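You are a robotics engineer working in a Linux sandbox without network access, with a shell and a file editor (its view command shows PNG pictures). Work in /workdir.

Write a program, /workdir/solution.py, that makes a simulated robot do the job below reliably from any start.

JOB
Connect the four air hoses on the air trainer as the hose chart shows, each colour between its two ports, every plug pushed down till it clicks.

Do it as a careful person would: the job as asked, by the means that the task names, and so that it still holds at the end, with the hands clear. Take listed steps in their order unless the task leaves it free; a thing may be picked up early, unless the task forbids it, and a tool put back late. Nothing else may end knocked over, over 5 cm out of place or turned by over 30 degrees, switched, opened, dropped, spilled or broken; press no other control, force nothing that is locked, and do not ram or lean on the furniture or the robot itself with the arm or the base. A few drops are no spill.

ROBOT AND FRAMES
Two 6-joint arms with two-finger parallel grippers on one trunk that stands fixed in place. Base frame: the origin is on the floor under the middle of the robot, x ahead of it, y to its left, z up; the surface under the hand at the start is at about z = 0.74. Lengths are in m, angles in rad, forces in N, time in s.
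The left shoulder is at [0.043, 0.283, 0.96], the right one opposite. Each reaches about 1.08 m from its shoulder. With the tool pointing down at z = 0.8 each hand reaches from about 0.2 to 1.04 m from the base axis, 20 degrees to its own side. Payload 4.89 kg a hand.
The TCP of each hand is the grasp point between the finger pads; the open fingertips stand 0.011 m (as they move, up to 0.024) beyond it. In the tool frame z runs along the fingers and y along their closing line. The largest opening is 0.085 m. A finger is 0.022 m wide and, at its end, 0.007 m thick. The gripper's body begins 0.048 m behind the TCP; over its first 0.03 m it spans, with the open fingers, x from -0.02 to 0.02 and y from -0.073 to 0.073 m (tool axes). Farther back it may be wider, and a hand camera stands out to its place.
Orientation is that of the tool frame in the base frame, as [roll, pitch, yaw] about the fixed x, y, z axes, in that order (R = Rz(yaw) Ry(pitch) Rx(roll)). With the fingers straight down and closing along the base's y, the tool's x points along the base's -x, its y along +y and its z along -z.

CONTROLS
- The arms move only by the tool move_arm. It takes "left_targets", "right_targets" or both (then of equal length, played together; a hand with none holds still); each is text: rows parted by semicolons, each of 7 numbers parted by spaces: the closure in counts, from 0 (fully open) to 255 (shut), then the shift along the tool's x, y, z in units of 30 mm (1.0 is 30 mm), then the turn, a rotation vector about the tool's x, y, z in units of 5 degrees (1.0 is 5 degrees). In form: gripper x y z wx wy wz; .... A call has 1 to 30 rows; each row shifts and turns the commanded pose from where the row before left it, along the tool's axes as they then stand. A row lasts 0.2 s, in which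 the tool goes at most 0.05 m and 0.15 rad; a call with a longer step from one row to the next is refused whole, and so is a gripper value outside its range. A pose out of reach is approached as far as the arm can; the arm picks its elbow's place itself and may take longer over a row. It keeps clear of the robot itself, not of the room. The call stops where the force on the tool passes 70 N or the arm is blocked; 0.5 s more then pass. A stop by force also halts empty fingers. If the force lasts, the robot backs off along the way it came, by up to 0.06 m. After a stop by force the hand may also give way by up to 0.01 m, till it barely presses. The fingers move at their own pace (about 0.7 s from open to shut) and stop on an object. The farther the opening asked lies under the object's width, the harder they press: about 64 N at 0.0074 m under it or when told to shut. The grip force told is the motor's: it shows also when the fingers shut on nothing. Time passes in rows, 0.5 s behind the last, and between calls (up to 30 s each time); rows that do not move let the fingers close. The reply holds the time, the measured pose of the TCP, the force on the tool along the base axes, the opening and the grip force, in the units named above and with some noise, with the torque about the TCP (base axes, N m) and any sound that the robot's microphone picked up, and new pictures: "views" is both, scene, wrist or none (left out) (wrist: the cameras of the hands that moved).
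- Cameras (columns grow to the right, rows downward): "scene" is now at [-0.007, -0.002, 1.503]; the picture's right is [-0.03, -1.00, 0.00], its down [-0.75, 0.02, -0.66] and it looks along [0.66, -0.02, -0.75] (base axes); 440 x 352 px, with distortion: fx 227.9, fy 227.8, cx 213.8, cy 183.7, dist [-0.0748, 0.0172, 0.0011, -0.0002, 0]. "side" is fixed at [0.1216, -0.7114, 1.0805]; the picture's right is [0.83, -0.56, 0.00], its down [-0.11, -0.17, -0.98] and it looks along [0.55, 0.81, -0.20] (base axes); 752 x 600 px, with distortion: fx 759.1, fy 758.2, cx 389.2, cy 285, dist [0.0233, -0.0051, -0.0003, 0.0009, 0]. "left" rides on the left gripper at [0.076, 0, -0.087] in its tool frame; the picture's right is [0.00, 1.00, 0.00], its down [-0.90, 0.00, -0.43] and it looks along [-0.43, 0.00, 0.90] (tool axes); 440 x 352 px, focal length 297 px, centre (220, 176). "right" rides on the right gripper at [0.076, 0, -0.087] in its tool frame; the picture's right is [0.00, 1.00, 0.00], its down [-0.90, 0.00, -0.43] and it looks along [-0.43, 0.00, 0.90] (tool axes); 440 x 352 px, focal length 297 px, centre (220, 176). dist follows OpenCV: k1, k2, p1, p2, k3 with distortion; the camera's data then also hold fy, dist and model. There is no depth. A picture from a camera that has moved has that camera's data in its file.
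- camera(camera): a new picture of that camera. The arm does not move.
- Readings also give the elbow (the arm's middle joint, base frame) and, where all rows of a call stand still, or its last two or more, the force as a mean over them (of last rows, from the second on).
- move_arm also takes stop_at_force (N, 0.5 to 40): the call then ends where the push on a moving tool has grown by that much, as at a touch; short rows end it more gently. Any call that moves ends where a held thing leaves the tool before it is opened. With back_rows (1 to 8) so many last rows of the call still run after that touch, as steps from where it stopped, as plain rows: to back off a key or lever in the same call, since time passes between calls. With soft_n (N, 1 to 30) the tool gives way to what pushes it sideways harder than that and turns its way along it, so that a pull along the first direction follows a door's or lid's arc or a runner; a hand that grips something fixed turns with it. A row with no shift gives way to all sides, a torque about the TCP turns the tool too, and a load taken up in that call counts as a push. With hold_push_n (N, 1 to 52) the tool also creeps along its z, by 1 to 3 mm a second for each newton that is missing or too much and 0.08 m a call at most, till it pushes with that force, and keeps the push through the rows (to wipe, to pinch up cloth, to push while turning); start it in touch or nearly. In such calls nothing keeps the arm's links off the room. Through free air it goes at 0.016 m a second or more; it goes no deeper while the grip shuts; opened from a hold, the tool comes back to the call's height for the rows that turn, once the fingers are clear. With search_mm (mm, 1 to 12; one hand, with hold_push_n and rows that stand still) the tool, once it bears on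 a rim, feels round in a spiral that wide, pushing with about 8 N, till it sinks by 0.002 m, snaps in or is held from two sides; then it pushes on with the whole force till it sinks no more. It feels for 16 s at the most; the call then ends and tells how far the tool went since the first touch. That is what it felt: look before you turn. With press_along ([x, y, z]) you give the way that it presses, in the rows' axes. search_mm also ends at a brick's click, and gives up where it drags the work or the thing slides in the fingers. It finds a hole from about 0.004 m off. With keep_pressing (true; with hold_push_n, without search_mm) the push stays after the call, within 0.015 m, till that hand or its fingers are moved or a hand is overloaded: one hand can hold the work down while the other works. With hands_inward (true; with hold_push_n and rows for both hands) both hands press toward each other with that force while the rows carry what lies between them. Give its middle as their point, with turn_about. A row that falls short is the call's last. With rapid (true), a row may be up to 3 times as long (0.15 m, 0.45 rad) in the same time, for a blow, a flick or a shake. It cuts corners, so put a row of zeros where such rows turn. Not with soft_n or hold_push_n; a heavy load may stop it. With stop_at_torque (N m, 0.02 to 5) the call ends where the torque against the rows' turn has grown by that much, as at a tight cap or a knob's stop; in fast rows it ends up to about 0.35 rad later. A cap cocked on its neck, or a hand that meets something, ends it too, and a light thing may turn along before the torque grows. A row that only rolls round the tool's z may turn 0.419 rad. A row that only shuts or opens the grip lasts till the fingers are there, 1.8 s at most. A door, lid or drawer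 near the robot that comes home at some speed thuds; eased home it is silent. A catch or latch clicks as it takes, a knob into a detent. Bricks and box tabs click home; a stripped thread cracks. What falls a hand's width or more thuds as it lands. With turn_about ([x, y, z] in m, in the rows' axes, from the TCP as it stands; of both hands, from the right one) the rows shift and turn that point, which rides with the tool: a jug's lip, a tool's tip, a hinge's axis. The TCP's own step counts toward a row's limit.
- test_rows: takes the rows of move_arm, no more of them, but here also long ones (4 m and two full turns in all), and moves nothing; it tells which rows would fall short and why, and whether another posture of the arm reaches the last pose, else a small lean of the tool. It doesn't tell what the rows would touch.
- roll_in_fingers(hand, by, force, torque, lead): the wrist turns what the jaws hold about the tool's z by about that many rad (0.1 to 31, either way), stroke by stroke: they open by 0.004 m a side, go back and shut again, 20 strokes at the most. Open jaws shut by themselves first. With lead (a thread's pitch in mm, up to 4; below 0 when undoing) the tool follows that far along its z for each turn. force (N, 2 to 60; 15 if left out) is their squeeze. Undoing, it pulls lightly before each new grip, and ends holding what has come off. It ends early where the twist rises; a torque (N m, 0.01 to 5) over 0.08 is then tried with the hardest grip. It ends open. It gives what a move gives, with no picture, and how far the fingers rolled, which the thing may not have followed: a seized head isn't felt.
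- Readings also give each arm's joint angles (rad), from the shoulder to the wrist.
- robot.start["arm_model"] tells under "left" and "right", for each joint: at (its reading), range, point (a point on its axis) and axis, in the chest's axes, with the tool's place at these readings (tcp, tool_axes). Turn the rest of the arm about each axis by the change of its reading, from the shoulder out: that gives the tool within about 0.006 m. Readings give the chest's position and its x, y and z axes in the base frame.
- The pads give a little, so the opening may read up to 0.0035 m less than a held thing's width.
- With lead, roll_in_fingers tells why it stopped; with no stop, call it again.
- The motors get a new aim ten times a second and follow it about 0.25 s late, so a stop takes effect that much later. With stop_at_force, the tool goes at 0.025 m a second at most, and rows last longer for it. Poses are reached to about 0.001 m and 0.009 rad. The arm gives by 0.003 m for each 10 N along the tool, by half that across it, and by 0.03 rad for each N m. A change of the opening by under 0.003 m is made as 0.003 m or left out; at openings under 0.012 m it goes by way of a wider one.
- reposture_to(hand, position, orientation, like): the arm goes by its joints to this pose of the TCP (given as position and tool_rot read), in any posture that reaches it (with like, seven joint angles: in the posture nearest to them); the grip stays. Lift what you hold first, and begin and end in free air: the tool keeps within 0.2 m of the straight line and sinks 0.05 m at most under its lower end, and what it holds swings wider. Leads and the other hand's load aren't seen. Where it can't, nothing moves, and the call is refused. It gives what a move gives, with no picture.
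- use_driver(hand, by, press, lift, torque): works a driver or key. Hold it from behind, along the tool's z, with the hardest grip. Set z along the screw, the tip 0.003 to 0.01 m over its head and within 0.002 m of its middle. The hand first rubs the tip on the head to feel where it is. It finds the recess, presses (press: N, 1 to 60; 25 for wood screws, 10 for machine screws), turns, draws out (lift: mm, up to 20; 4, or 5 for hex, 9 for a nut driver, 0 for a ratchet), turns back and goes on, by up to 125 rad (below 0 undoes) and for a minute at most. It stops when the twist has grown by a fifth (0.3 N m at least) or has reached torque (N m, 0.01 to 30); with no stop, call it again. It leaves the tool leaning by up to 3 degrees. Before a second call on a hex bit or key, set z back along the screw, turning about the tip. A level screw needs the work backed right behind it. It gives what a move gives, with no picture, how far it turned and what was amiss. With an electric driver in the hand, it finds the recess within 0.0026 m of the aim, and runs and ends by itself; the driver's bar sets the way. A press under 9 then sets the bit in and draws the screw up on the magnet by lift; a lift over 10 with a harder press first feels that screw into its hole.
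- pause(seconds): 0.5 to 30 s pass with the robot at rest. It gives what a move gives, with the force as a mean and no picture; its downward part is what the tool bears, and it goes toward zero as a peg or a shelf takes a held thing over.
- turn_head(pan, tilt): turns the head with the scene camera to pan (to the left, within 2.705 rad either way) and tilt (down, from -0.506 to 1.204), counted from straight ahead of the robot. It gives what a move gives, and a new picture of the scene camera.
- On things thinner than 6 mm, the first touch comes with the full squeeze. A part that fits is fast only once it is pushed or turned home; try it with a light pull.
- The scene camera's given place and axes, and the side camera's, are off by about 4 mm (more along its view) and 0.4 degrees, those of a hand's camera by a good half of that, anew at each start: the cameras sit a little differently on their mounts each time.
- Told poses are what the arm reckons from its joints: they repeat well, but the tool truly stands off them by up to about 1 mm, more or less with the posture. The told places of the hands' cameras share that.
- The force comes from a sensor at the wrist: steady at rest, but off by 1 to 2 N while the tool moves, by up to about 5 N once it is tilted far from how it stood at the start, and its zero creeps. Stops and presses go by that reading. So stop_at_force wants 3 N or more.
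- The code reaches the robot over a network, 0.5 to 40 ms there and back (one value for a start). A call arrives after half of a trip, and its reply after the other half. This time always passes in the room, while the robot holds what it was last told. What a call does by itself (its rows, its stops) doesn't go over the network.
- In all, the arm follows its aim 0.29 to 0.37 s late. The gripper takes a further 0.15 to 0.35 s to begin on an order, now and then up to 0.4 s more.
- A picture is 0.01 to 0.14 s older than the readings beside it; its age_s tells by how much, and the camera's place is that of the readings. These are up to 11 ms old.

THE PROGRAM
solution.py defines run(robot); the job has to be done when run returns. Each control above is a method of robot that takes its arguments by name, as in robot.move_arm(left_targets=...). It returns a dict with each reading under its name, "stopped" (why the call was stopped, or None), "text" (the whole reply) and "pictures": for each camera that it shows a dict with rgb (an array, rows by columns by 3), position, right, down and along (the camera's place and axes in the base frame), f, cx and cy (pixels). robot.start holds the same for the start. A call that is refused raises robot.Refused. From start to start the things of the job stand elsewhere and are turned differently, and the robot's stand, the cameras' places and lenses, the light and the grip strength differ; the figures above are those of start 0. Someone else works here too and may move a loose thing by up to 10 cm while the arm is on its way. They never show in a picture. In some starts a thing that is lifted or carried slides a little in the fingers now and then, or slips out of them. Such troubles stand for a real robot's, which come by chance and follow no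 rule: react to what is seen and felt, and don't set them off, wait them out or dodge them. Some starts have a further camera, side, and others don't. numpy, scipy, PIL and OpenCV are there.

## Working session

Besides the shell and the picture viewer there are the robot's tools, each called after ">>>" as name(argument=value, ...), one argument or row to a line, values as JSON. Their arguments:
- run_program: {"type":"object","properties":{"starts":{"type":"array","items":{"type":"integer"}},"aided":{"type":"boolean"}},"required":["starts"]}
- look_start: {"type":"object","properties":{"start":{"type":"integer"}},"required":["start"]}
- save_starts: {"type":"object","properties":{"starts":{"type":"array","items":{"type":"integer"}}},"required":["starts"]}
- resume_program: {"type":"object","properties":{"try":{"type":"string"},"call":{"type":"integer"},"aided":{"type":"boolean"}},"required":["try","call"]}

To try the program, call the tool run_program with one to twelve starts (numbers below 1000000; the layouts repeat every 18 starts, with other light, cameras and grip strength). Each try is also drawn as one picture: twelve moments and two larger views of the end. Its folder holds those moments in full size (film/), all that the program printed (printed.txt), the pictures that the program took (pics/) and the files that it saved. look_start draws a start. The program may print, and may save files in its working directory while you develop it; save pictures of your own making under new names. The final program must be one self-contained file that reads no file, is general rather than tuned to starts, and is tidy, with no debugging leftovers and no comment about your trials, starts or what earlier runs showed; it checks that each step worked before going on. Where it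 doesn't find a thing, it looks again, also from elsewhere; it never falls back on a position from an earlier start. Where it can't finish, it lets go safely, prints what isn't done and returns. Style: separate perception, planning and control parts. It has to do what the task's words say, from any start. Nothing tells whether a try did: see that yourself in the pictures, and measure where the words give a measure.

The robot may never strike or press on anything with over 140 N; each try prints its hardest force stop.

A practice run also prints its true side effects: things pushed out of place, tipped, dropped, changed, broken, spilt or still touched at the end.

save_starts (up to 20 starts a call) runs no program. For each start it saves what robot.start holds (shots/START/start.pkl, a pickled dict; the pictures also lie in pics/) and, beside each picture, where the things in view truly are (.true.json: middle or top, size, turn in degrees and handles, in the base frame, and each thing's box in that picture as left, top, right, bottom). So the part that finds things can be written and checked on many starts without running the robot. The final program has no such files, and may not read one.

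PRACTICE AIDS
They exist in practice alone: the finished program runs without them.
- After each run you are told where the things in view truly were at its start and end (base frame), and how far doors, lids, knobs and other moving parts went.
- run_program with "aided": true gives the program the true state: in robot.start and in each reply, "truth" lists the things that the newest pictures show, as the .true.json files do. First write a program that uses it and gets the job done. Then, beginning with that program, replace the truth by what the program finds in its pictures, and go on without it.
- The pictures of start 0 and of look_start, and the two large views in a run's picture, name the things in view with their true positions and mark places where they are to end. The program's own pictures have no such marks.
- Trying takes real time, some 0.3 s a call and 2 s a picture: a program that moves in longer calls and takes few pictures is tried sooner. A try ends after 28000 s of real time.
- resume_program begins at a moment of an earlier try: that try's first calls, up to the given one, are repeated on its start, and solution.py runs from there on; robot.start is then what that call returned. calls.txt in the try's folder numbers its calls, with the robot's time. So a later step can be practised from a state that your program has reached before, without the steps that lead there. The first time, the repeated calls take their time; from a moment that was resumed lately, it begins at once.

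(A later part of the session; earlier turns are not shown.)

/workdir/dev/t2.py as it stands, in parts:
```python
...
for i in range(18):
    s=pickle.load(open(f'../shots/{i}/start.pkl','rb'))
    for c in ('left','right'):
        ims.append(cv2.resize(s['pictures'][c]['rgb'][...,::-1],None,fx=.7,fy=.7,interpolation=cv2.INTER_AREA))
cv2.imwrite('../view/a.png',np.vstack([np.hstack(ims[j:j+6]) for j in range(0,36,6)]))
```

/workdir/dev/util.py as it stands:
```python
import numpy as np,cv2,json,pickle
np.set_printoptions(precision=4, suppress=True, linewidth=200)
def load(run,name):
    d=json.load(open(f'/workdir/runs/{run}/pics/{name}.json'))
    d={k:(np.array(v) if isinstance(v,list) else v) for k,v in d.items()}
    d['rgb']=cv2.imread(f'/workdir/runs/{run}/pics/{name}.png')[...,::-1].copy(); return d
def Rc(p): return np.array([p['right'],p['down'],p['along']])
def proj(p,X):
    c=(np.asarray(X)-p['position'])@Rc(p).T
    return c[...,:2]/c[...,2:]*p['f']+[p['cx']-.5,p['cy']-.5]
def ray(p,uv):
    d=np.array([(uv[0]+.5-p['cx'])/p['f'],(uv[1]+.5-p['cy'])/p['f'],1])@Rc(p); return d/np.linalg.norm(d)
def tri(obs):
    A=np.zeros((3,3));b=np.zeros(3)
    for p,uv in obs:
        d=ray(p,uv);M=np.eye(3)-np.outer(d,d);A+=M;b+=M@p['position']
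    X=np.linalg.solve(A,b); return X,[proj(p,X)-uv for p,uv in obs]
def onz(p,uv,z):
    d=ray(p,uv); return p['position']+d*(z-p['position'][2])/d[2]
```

View /workdir/view/a.png

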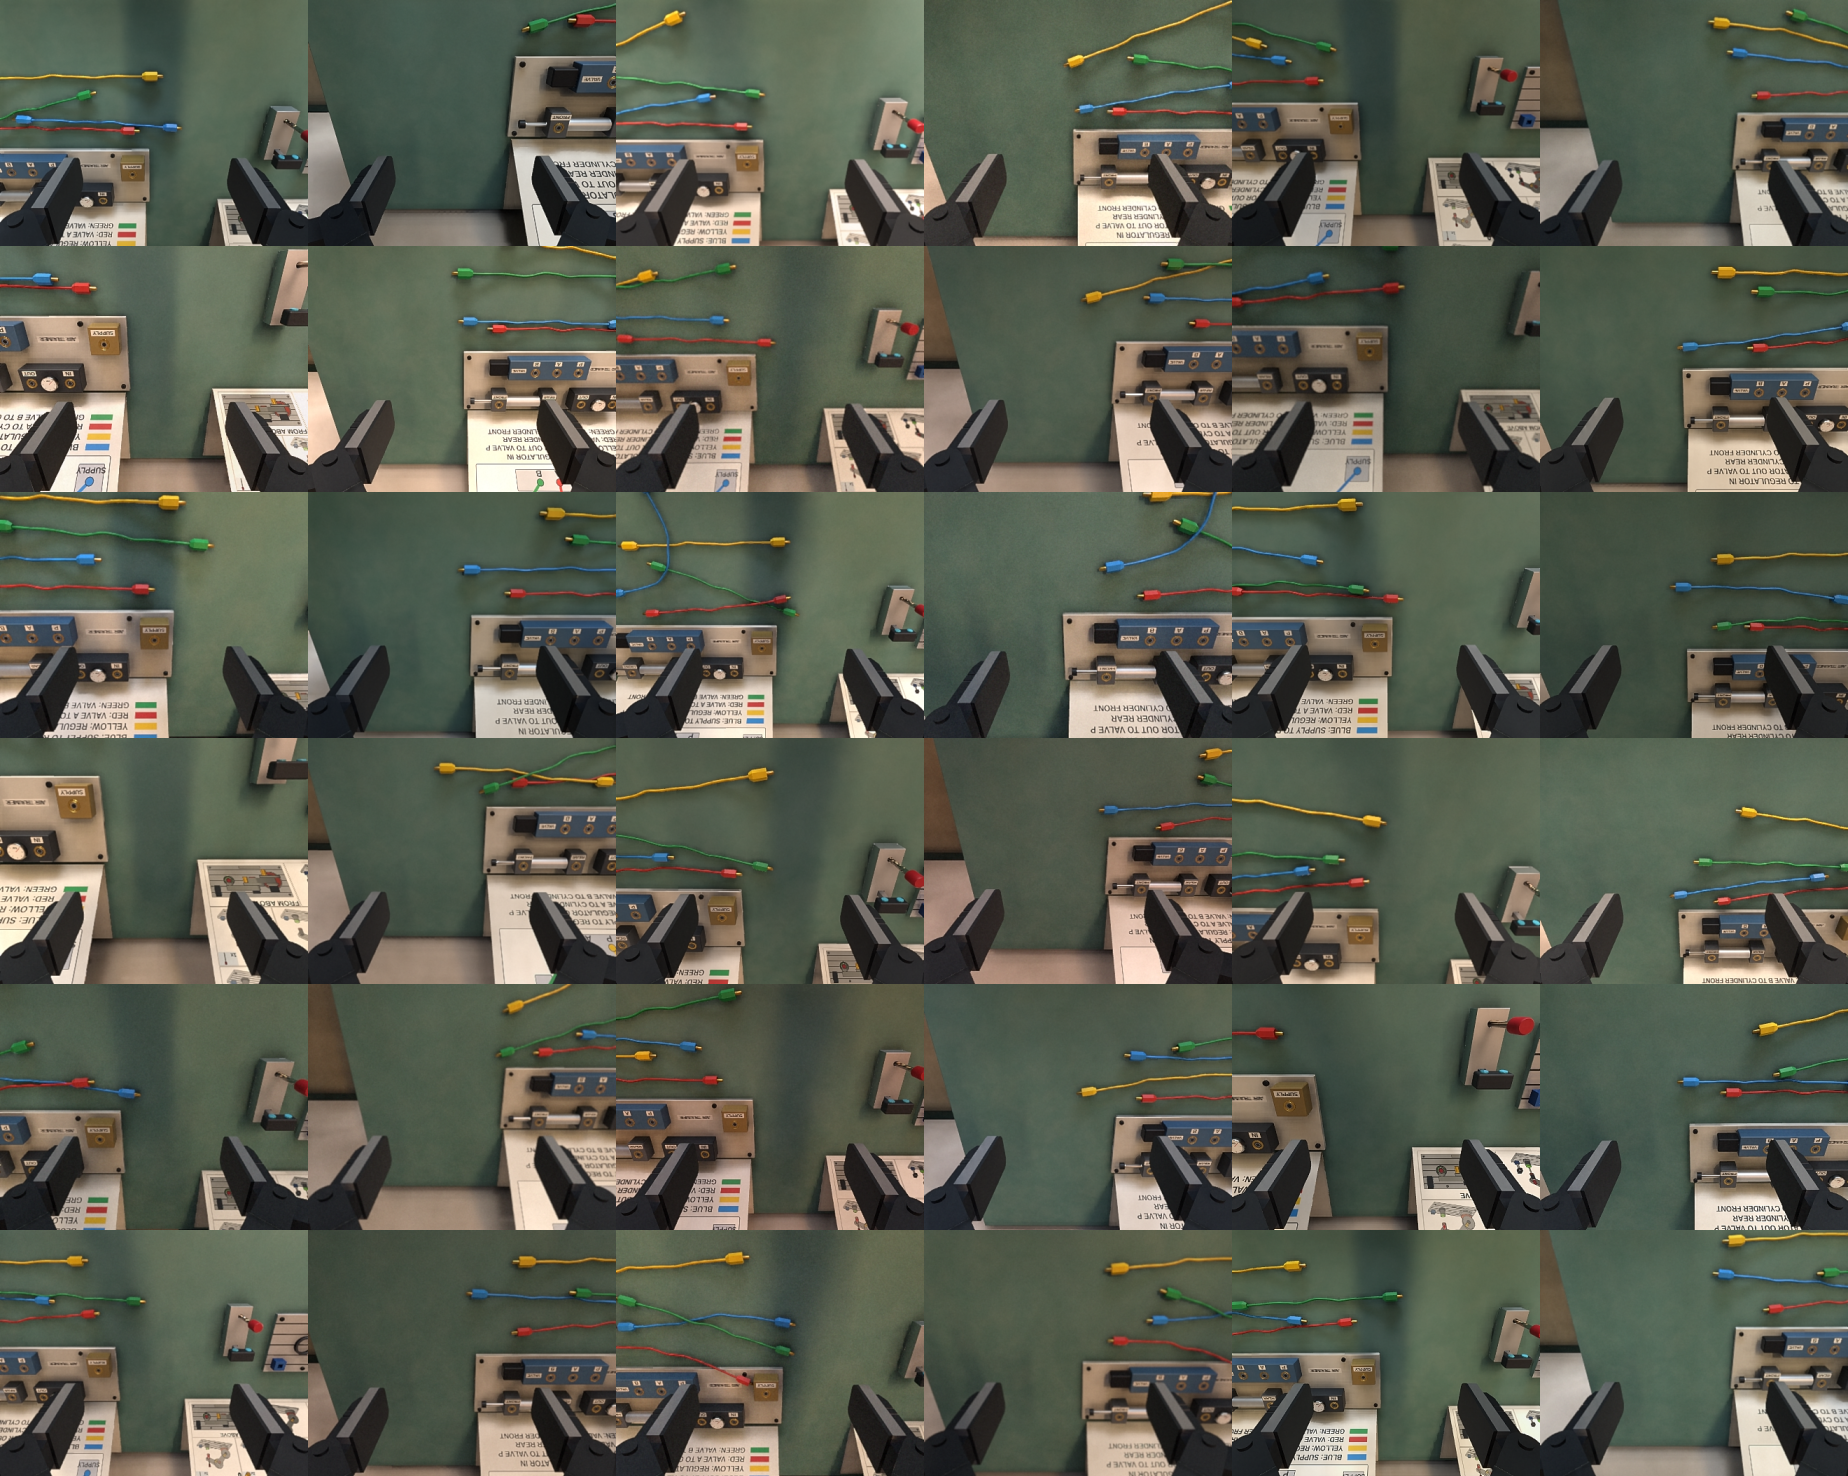

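```bash
cd /workdir/dev; cat > t3.py <<'E'
from util import *
import matplotlib
E
python3 t3.py 2>&1 | tail -1; cat > t3.py <<'E'
from util import *
import colorsys
img=np.full((900,1800,3),255,np.uint8)
col=dict(r=(0,0,255),g=(0,160,0),b=(255,0,0),y=(0,200,220),t=(90,90,90))
def put(rgb,k,ox,ref=None):
    l=np.log(rgb+4.0)
    if ref is not None: l=l-np.log(ref+4.0)+np.log(np.array([72,98,80])+4.)
    x=l[...,0]-l[...,1]; y=l[...,2]-l[...,1]
    for a,b in zip(np.ravel(x),np.ravel(y)): cv2.circle(img,(int(ox+450+a*220),int(300-b*220)),1 if k!='t' else 2,col[k],-1)
for i in range(18):
    s=pickle.load(open(f'../shots/{i}/start.pkl','rb'))
    for c in ('left','right'):
        p=s['pictures'][c]; rgb=cv2.GaussianBlur(p['rgb'].astype(np.float32),(0,0),0.7)
        tb=np.median(rgb[:60].reshape(-1,3),0)
        put(rgb[5:60:18,20:420:60],'t',0); put(rgb[5:60:18,20:420:60],'t',900,tb)
        for t in json.load(open(f'../shots/{i}/pics/000_{c}.true.json'))['things']:
            if 'plug' in t['name']:
                u,v=np.round(proj(p,t['centre'])).astype(int)
                if 5<u<435 and 5<v<200:
                    put(rgb[v-3:v+4:3,u-2:u+3:2],t['name'][0],0); put(rgb[v-3:v+4:3,u-2:u+3:2],t['name'][0],900,tb)
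for ox in (0,900):
  for a in np.arange(-2,2.1,.5):
    cv2.line(img,(int(ox+450+a*220),0),(int(ox+450+a*220),900),(200,200,200)); cv2.putText(img,str(a),(int(ox+450+a*220),890),0,.5,0)
    cv2.line(img,(0,int(300-a*220)),(1800,int(300-a*220)),(200,200,200)); cv2.putText(img,str(a),(ox,int(300-a*220)),0,.5,0)
cv2.imwrite('../view/a.png',cv2.resize(img,None,fx=.75,fy=.75,interpolation=cv2.INTER_AREA))
E
python3 t3.py; cat > t4.py <<'E'
from util import *
def projd(p,X):
    c=(np.asarray(X)-p['position'])@Rc(p).T; x=c[...,:2]/c[...,2:]; k=p['dist']; r2=(x**2).sum(-1,keepdims=True)
    xd=x*(1+k[0]*r2+k[1]*r2**2)
    return xd*[p['f'],p['fy']]+[p['cx']-.5,p['cy']-.5]
ims=[]
for i,lean in ((0,30),(0,35)):
    s=pickle.load(open(f'../shots/{i}/start.pkl','rb')); p=s['pictures']['side']
    l=np.radians(lean); ss=np.arange(.34,-.01,-.0006); ys=np.arange(.24,-.24,-.0006)
    S,Y=np.meshgrid(ss,ys,indexing='ij')
    X=np.stack([.8405+S*np.sin(l),Y,.74+S*np.cos(l)],-1); uv=projd(p,X).astype(np.float32)
    im=cv2.remap(p['rgb'][...,::-1],uv[...,0],uv[...,1],cv2.INTER_CUBIC)
    for a in np.arange(0,.34,.05): cv2.line(im,(0,int((.34-a)/.0006)),(800,int((.34-a)/.0006)),(255,0,255))
    for a in np.arange(-.2,.24,.05): cv2.line(im,(int((.24-a)/.0006),0),(int((.24-a)/.0006),600),(255,0,255))
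    ims.append(im)
cv2.imwrite('../view/b.png',np.hstack(ims))
E
python3 t4.py
```

```text
ModuleNotFoundError: No module named 'matplotlib'
```

View /workdir/view/a.png

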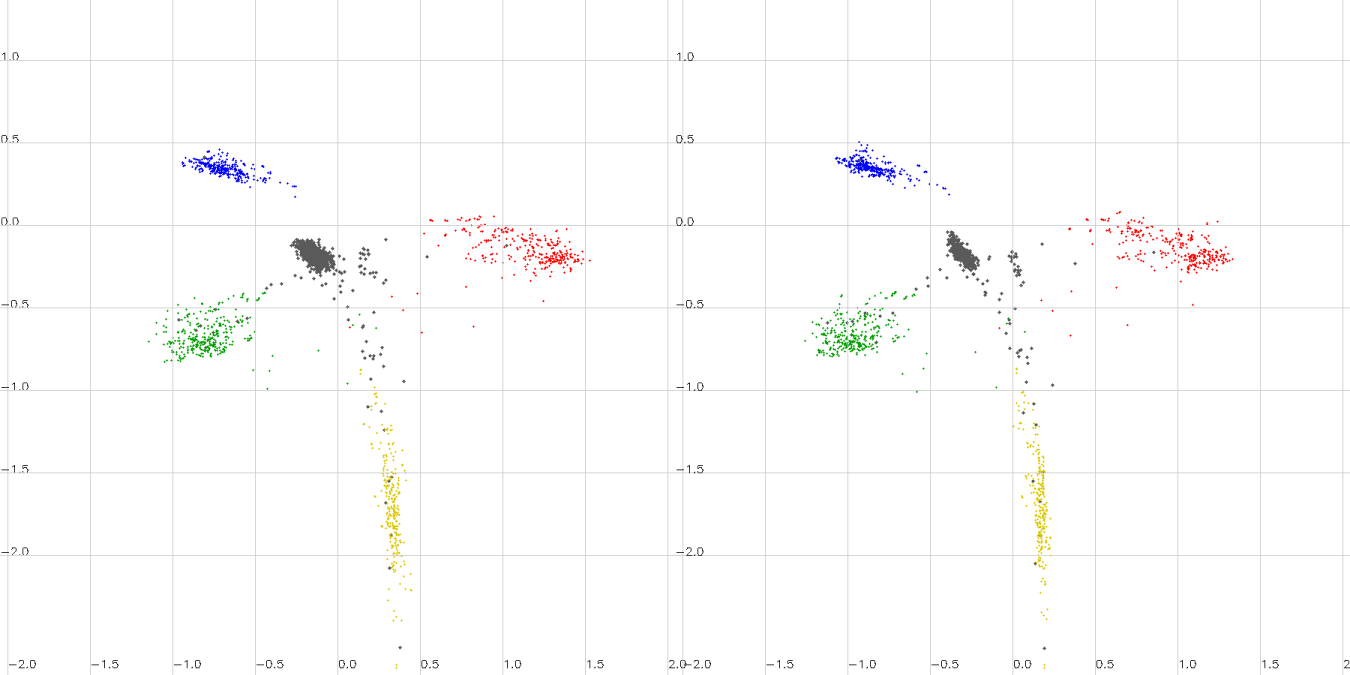

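View /workdir/view/b.png

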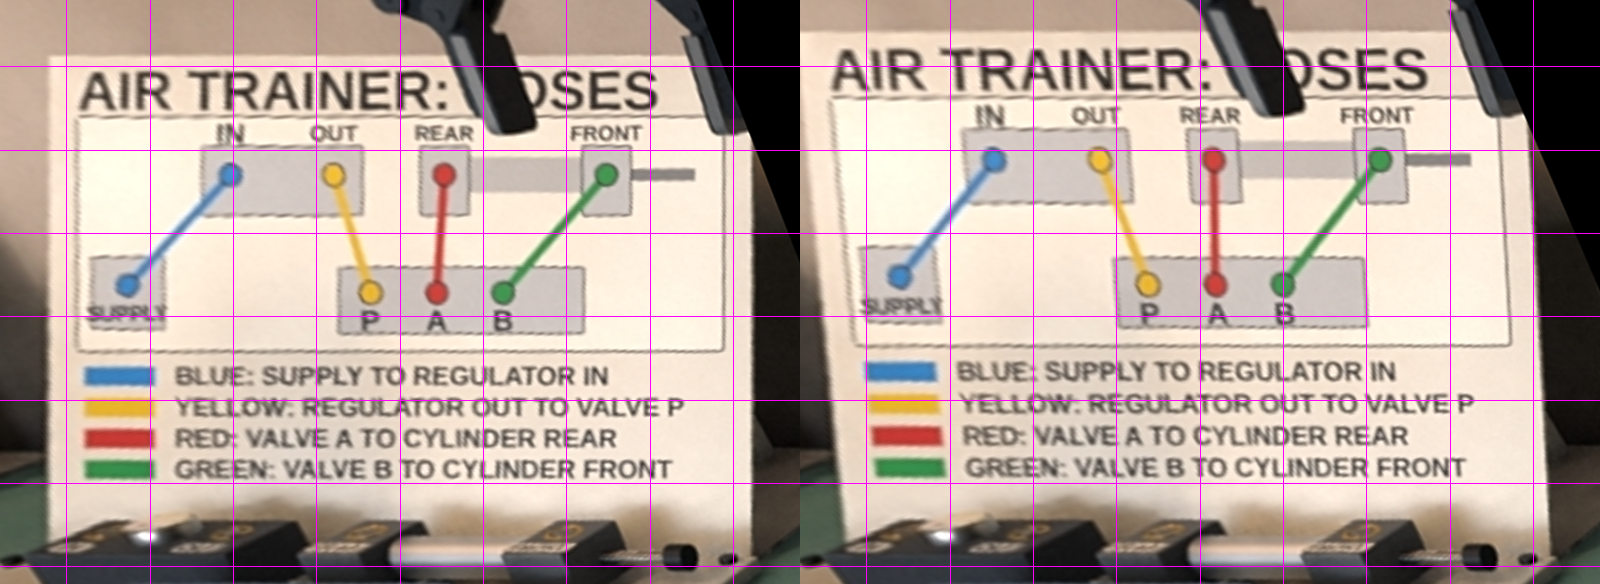

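```bash
mkdir -p /workdir/dev/parts && cd /workdir/dev/parts && cat > p1_model.py <<'E'
"""Connect the four air hoses of the air trainer as its hose chart shows.

Each plug is picked up with the hand leaning along it, tipped upright, measured in the fingers
with both hand cameras and pushed into its port till it clicks.

Unless said otherwise, places are in the trainer's frame: the origin is on the table under the
middle of its plate, x points to the chart, y to the left and z up. Lengths are in m.
"""
import itertools
from dataclasses import dataclass

import cv2
import numpy as np
from scipy.optimize import least_squares
from scipy.spatial import cKDTree
from scipy.spatial.transform import Rotation

# ======================================================================================
# Geometry, and the shapes of the things and of the hand
# ======================================================================================

UP = np.array([0.0, 0.0, 1.0])
HANDS = ("left", "right")
SIDE = {"left": 1, "right": -1}
OTHER = {"left": "right", "right": "left"}
COLOURS = ("blue", "yellow", "red", "green")

ROUGH_TABLE_HEIGHT = 0.74
PLATE_TOP = 0.008
PORT_HEIGHT = 0.040
PORTS = {name: np.array([x, y, PORT_HEIGHT]) for name, (x, y) in {
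    "SUPPLY": (-0.035, 0.185), "P": (-0.04, 0.02), "A": (-0.04, -0.025), "B": (-0.04, -0.07),
    "IN": (0.04, 0.115), "OUT": (0.04, 0.045), "REAR": (0.04, -0.03), "FRONT": (0.04, -0.14),
}.items()}

# Boxes as (lowest corner, highest corner).
TRAINER = {
    "plate": ((-0.073, -0.22, 0), (0.075, 0.22, PLATE_TOP)),
    "valve": ((-0.067, -0.125, 0), (-0.022, 0.043, PORT_HEIGHT)),
    "solenoid": ((-0.06, -0.166, 0), (-0.03, -0.125, 0.037)),
    "supply": ((-0.064, 0.161, 0), (-0.017, 0.209, PORT_HEIGHT)),
    "regulator": ((0.013, 0.025, 0), (0.058, 0.135, PORT_HEIGHT)),
    "gauge": ((0.025, 0.065, 0), (0.055, 0.095, 0.05)),
    "rear cap": ((0.013, -0.047, 0), (0.058, -0.013, PORT_HEIGHT)),
    "front cap": ((0.013, -0.157, 0), (0.058, -0.123, PORT_HEIGHT)),
    "barrel": ((0.026, -0.123, 0), (0.054, -0.047, 0.038)),
    "rod": ((0.032, -0.212, 0), (0.048, -0.157, 0.032)),
}
# The wall behind the table and the next work place on it, which the arms keep out of.
KEEP_OUT = (
    ((0.30, -2.0, 0), (2.0, 2.0, 2.0)),
    ((-0.24, 0.44, 0), (0.30, 2.0, 0.13)),
    ((-0.30, 0.56, 0), (0.30, 2.0, 0.35)),
    ((0.07, 0.39, 0), (0.30, 2.0, 0.28)),
)
WORK_AREA = ((-0.55, -0.47), (0.10, 0.44))

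# The chart leans back behind the trainer; its diagram is a plan of the trainer to scale.
CHART_FOOT = np.array([0.0825, 0.0, 0.0])
CHART_SLOPE = np.array([np.sin(np.pi / 6), 0.0, np.cos(np.pi / 6)])
CHART_NORMAL = np.array([-CHART_SLOPE[2], 0.0, CHART_SLOPE[0]])
CHART_HALF_WIDTH, CHART_HEIGHT = 0.21, 0.265
DIAGRAM_MIDDLE, DIAGRAM_SCALE = 0.1995, 0.885

STEM_LENGTH, STEM_RADIUS = 0.011, 0.003
HEX_LENGTH, BODY_LENGTH = 0.022, 0.028
PLUG_RADIUS, PLUG_HALF_FLATS, NECK_RADIUS = 0.00866, 0.0075, 0.0045
HOSE_LENGTH, HOSE_RADIUS = 0.27, 0.002

FULL_OPENING = 0.085
FINGER_HALF_WIDTH, FINGER_THICKNESS, PAD_LENGTH = 0.011, 0.007, 0.0375
CAMERA_PLACE = np.array([0.076, 0.0, -0.087])
CAMERA_LOOK = np.array([-0.43, 0.0, 0.903])


def unit(vector):
    vector = np.asarray(vector, float)
    return vector / np.maximum(np.linalg.norm(vector, axis=-1, keepdims=True), 1e-12)


def level(angle):
    """The horizontal unit vector at this angle from x."""
    return np.array([np.cos(angle), np.sin(angle), 0.0])


def wrap(angle):
    return (angle + np.pi) % (2 * np.pi) - np.pi


def turn(rotation_vector):
    return Rotation.from_rotvec(rotation_vector).as_matrix()


def rotation_vector(matrix):
    return Rotation.from_matrix(matrix).as_rotvec()


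def make_pose(position, axes):
    pose = np.eye(4)
    pose[:3, :3], pose[:3, 3] = axes, position
    return pose


def axes_from(z_axis, rough_x):
    z_axis = unit(z_axis)
    y_axis = unit(np.cross(z_axis, rough_x))
    return np.column_stack([np.cross(y_axis, z_axis), y_axis, z_axis])


def apply(pose, points):
    return np.asarray(points) @ pose[:3, :3].T + pose[:3, 3]


def shifted(pose, shift):
    return make_pose(pose[:3, 3] + shift, pose[:3, :3])


def box_corners(low, high):
    return np.array(list(itertools.product(*zip(low, high))))


def box_distance(points, boxes):
    """Signed distance from each point to the nearest of the boxes."""
    nearest = np.full(points.shape[:-1], np.inf)
    for low, high in boxes:
        excess = np.maximum(np.subtract(low, points), np.subtract(points, high))
        outside = np.linalg.norm(np.maximum(excess, 0), axis=-1)
        nearest = np.minimum(nearest, outside + np.minimum(excess.max(axis=-1), 0))
    return nearest


def chart_distance(points):
    excess = np.stack([(points - CHART_FOOT) @ CHART_NORMAL,
                       np.abs(points[..., 1]) - CHART_HALF_WIDTH,
                       points[..., 2] - CHART_HEIGHT], axis=-1)
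    return excess.max(axis=-1)


def support_height(points):
    """Height of the table or the trainer under each point."""
    height = np.zeros(points.shape[:-1])
    for low, high in TRAINER.values():
        over = ((points[..., :2] >= low[:2]) & (points[..., :2] <= high[:2])).all(axis=-1)
        height = np.where(over, np.maximum(height, high[2]), height)
    return height


def fingertip_reach(opening):
    """How far the fingertips stand beyond the TCP; they swing on a link as they close."""
    return np.sqrt(0.05715 ** 2 - (opening / 2 - 0.0049) ** 2) - 0.0328


def finger_solids(opening):
    """Corner points, in the tool frame, of convex solids that make up both fingers."""
    tip, inner = fingertip_reach(opening), opening / 2
    pad = [(inner, tip), (inner + FINGER_THICKNESS, tip),
           (inner, tip - PAD_LENGTH), (inner + 0.013, tip - PAD_LENGTH)]
    links = [(inner, tip - PAD_LENGTH), (inner + 0.022, tip - PAD_LENGTH),
             (inner + 0.042, tip - 0.066), (0.075, -0.07), (0.004, -0.07)]
    return [np.array([(x, side * y, z) for y, z in outline for x in (-half_width, half_width)])
            for side in (-1, 1)
            for outline, half_width in ((pad, FINGER_HALF_WIDTH), (links, 0.017))]


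@dataclass
class Plug:
    """A plug, by the middle of the face that its stem stands on and the way the stem points."""
    colour: str
    shoulder: np.ndarray
    axis: np.ndarray
    corner: np.ndarray = None   # from the axis to one edge of the hexagon
    match: float = 0.0          # how well its outline fits the pictures, 0 to 1

    def __post_init__(self):
        rough = np.cross(self.axis, UP + [0.01, 0.02, 0]) if self.corner is None else self.corner
        self.corner = axes_from(self.axis, rough)[:, 0]

    def along(self, distance):
        """The point(s) on the axis this far ahead of the shoulder."""
        return self.shoulder + np.multiply.outer(distance, self.axis)

    @property
    def middle(self):
        return self.along(-BODY_LENGTH / 2)

    def rings(self, *sections):
        """The corners of hexagons around the axis, each given as (distance ahead, radius)."""
        angles = np.arange(6) * np.pi / 3
        spokes = (np.outer(np.cos(angles), self.corner)
                  + np.outer(np.sin(angles), np.cross(self.axis, self.corner)))
        return np.vstack([self.along(distance) + radius * spokes for distance, radius in sections])

    def body(self):
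        return self.rings((0, PLUG_RADIUS), (-HEX_LENGTH, PLUG_RADIUS), (-BODY_LENGTH, NECK_RADIUS))

    def moved(self, pose):
        axes = pose[:3, :3]
        return Plug(self.colour, apply(pose, self.shoulder), axes @ self.axis, axes @ self.corner,
                    self.match)


class Setback(Exception):
    """A step did not work; the job goes on from a new look."""


E
cat > p2_board.py <<'E'
# ======================================================================================
# Perception
# ======================================================================================

def ramp(value, zero_at, one_at):
    return np.clip((value - zero_at) / (one_at - zero_at), 0, 1)


def told_camera_pose(data):
    return make_pose(data["position"], np.column_stack([data["right"], data["down"], data["along"]]))


class Picture:
    """A picture with its camera's pose and, for a hand camera, the hand's pose and opening."""

    def __init__(self, data, pose, tool=None, opening=None):
        self.pose, self.tool, self.opening = pose, tool, opening
        self.focal = np.array([data["f"], data.get("fy", data["f"])])
        self.centre = np.array([data["cx"], data["cy"]]) - 0.5
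        rgb = np.ascontiguousarray(data["rgb"])
        if data.get("dist") is not None:
            lens = np.array([[self.focal[0], 0, self.centre[0]],
                             [0, self.focal[1], self.centre[1]], [0, 0, 1]])
            rgb = cv2.undistort(rgb, lens, np.asarray(data["dist"], float))
        self.rgb = cv2.GaussianBlur(rgb.astype(np.float32), (0, 0), 0.6)
        self.log = np.log(self.rgb + 6)
        self.free = np.ones(rgb.shape[:2], np.float32)
        if tool is not None:
            self.hide([apply(tool, solid) for solid in finger_solids(opening)], 3)
        self.masks = {}

    @property
    def position(self):
        return self.pose[:3, 3]

    def project(self, points):
        local = (np.asarray(points) - self.position) @ self.pose[:3, :3]
        return local[..., :2] / np.maximum(local[..., 2:], 1e-3) * self.focal + self.centre

    def rays(self, pixels):
        flat = (np.asarray(pixels, float) - self.centre) / self.focal
        return unit(np.concatenate([flat, np.ones_like(flat[..., :1])], axis=-1) @ self.pose[:3, :3].T)

    def scale_at(self, points):
        """Pixels to the metre at these points."""
        return self.focal[0] / np.maximum((points - self.position) @ self.pose[:3, 2], 1e-3)

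    def sample(self, image, points):
        """The image's values where a 2-d array of points shows in it; 0 outside."""
        pixels = self.project(points).astype(np.float32)
        return cv2.remap(image, pixels[..., 0], pixels[..., 1], cv2.INTER_LINEAR)

    def shows(self, point):
        return self.sample(self.free, np.reshape(point, (1, 1, 3)))[0, 0] > 0.5

    def cover(self, solids, margin=0):
        """Mask of the pixels that these convex solids cover."""
        mask = np.zeros(self.free.shape, np.uint8)
        for corners in solids:
            pixels = np.round(np.clip(self.project(corners), -4000, 4000)).astype(np.int32)
            cv2.fillConvexPoly(mask, cv2.convexHull(pixels), 1)
        size = 2 * margin + 1
        return cv2.dilate(mask, cv2.getStructuringElement(cv2.MORPH_ELLIPSE, (size, size))) > 0

    def hide(self, solids, margin):
        self.free[self.cover(solids, margin)] = 0


# ---- the trainer and its chart ----

def plane_grid(xs, ys, z):
    return np.stack([*np.meshgrid(xs, ys, indexing="ij"), np.full((len(xs), len(ys)), z)], axis=-1)


def trainer_features(log):
    """Brightness, blueness and greenness, weighted to count about alike."""
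    red, green, blue = np.moveaxis(log, -1, 0)
    return np.dstack([0.5 * green, blue - red, 3 * (green - (red + blue) / 2)]).astype(np.float32)


def trainer_template(picture, middle, yaw, step):
    """How the trainer would look at this place, on the plane of its ports."""
    paints = {"plate": (170, 150, 130), "valve": (60, 85, 110), "supply": (135, 105, 55),
              "barrel": (170, 165, 165), "gauge": (190, 170, 160), "rod": (130, 115, 100)}
    half = np.round(np.array([0.14, 0.26]) / step).astype(int)
    canvas = np.full((*(2 * half + 1), 3), (78, 95, 78), np.float32)
    axes = turn(yaw * UP)
    camera = picture.position - middle
    chart = CHART_FOOT + [(s * CHART_SLOPE[0], y, s * CHART_SLOPE[2])
                          for s in (0, 0.3) for y in (-CHART_HALF_WIDTH, CHART_HALF_WIDTH)]
    solids = [(chart, (205, 190, 175))]
    solids += [(box_corners(*box), paints.get(name, (55, 52, 52))) for name, box in TRAINER.items()]
    for corners, paint in solids:
        corners = (corners - PORT_HEIGHT * UP) @ axes.T
        flat = camera + (corners - camera) * (camera[2] / (camera[2] - corners[:, 2:]))
        pixels = np.round(flat[:, :2] / step + half).astype(np.int32)[:, ::-1]
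        cv2.fillConvexPoly(canvas, cv2.convexHull(np.ascontiguousarray(pixels)), paint)
    return trainer_features(np.log(cv2.GaussianBlur(canvas, (0, 0), 0.8))), half


def find_trainer(picture, around, reach, height):
    """The trainer's rough pose in the picture's frame, and how well it matches (up to 1).

    It is sought within reach of the point around, on a table of the given height.
    """
    step, top = 0.004, height + PORT_HEIGHT
    xs = around[0] + np.arange(-reach - 0.14, reach + 0.14, step)
    ys = around[1] + np.arange(-reach - 0.26, reach + 0.26, step)
    grid = plane_grid(xs, ys, top)
    plan = trainer_features(picture.sample(picture.log, grid))
    seen = picture.sample(picture.free, grid) > 0.99
    if not seen.any():
        return None, 0.0
    plan[~seen] = np.median(plan[seen], axis=0)
    best_pose, best_match = None, 0.0
    for yaw in np.radians(np.arange(-40, 41, 2)):
        template, half = trainer_template(picture, np.array([*around[:2], top]), yaw, step)
        _, match, _, (column, row) = cv2.minMaxLoc(
            cv2.matchTemplate(plan, template, cv2.TM_CCOEFF_NORMED))
        if match > best_match:
            place = [xs[row + half[0]], ys[column + half[1]], height]
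            best_pose, best_match = make_pose(place, turn(yaw * UP)), match
    return best_pose, best_match


E
cd ..; cat > t5.py <<'E'
exec(open('parts/p1_model.py').read()+open('parts/p2_board.py').read())
import pickle,json,glob,time
np.set_printoptions(precision=3, suppress=True, linewidth=200)
ims=[]
for i in range(18):
    s=pickle.load(open(f'../shots/{i}/start.pkl','rb'))
    d=s['pictures']['scene']; p=Picture(d,told_camera_pose(d)); t0=time.time()
    T,m=find_trainer(p,[0.75,0],0.3,0.74)
    Ti=np.linalg.inv(T)
    th={t['name']:t for f in glob.glob(f'../shots/{i}/pics/*.true.json') for t in json.load(open(f))['things']}
    print(i,T[:2,3],round(np.degrees(np.arctan2(T[1,0],T[0,0]))),round(m,2),round(time.time()-t0,1),[ (n[:6],apply(Ti,th[n]['centre'])[:2]) for n in ('tool holder','teach pointer') if n in th],'dist' in s['pictures']['left'],s['pictures']['left']['f'],s['pictures']['right']['f'], s['head pan, tilt'])
    g=apply(T,plane_grid(np.arange(.15,-.55,-.003),np.arange(.95,-.55,-.003),0.02))
    im=p.sample(p.rgb,g)[...,::-1].astype(np.uint8).copy()
    for lo,hi in list(TRAINER.values())[:1]+list(KEEP_OUT)+[WORK_AREA]:
        cv2.rectangle(im,(int((.95-lo[1])/.003),int((.15-lo[0])/.003)),(int((.95-hi[1])/.003),int((.15-hi[0])/.003)),(255,0,255))
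    ims.append(cv2.resize(im,None,fx=.9,fy=.9))
ims+=[ims[0]*0]*2
cv2.imwrite('../view/a.png',np.vstack([np.hstack(ims[j:j+4]) for j in range(0,20,4)]))
E
python3 t5.py
```

```text
0 [0.77  0.008] 0 0.82 0.3 [('tool h', array([-0.132,  0.477])), ('teach ', array([-0.168,  0.476]))] False 297.4 297.4 [-0.024, 0.85]
1 [0.77  0.092] 0 0.79 0.3 [('tool h', array([-0.132,  0.493])), ('teach ', array([-0.168,  0.492]))] False 297.4 297.4 [0.124, 0.871]
2 [ 0.758 -0.004] 0 0.8 0.3 [('tool h', array([-0.12 ,  0.489])), ('teach ', array([-0.156,  0.488]))] False 297.4 297.4 [-0.208, 0.909]
3 [0.754 0.004] 0 0.81 0.3 [('tool h', array([-0.116,  0.481])), ('teach ', array([-0.152,  0.48 ]))] False 297.4 297.4 [-0.106, 0.878]
4 [ 0.722 -0.1  ] -2 0.74 0.3 [('tool h', array([-0.151,  0.48 ])), ('teach ', array([-0.187,  0.479]))] False 297.4 297.4 [-0.08, 0.817]
5 [0.71 0.  ] 0 0.8 0.3 [('tool h', array([-0.122,  0.485])), ('teach ', array([-0.158,  0.484]))] False 297.4 297.4 [0.007, 0.871]
6 [0.718 0.044] 0 0.76 0.3 [('tool h', array([-0.13 ,  0.491])), ('teach ', array([-0.166,  0.49 ]))] False 297.4 297.4 [0.049, 0.88]
7 [0.758 0.   ] -2 0.78 0.3 [('teach ', array([-0.173,  0.478]))] False 297.4 297.4 [0.042, 0.895]
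8 [0.822 0.096] 0 0.77 0.3 [('tool h', array([-0.134,  0.489])), ('teach ', array([-0.17 ,  0.488]))] False 297.4 297.4 [0.073, 0.815]
9 [ 0.722 -0.056] 0 0.81 0.3 [('tool h', array([-0.134,  0.491])), ('teach ', array([-0.17,  0.49]))] False 297.4 297.4 [-0.054, 0.881]
10 [ 0.822 -0.096] 0 0.76 0.3 [('tool h', array([-0.134,  0.481])), ('teach ', array([-0.17,  0.48]))] False 297.4 297.4 [-0.106, 0.838]
11 [0.85 0.04] 0 0.7 0.3 [('tool h', array([-0.112,  0.495])), ('teach ', array([-0.148,  0.494]))] False 297.4 297.4 [-0.038, 0.66]
12 [ 0.758 -0.004] 0 0.78 0.3 [('tool h', array([-0.12 ,  0.489])), ('teach ', array([-0.156,  0.488]))] False 297.4 297.4 [-0.087, 0.885]
13 [ 0.71 -0.1 ] 0 0.77 0.3 [('tool h', array([-0.122,  0.485])), ('teach ', array([-0.158,  0.485]))] False 297.4 297.4 [-0.124, 0.885]
14 [0.75  0.088] 0 0.81 0.3 [('tool h', array([-0.112,  0.497])), ('teach ', array([-0.148,  0.496]))] False 297.4 297.4 [0.271, 0.901]
15 [0.818 0.056] 0 0.82 0.3 [('tool h', array([-0.13 ,  0.479])), ('teach ', array([-0.166,  0.478]))] False 297.4 297.4 [0.197, 0.707]
16 [ 0.762 -0.052] 0 0.76 0.3 [('tool h', array([-0.124,  0.487])), ('teach ', array([-0.16 ,  0.486]))] False 297.4 297.4 [-0.061, 0.853]
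17 [0.714 0.008] 0 0.79 0.3 [('tool h', array([-0.126,  0.477])), ('teach ', array([-0.162,  0.477]))] False 297.4 297.4 [0.045, 0.876]
```

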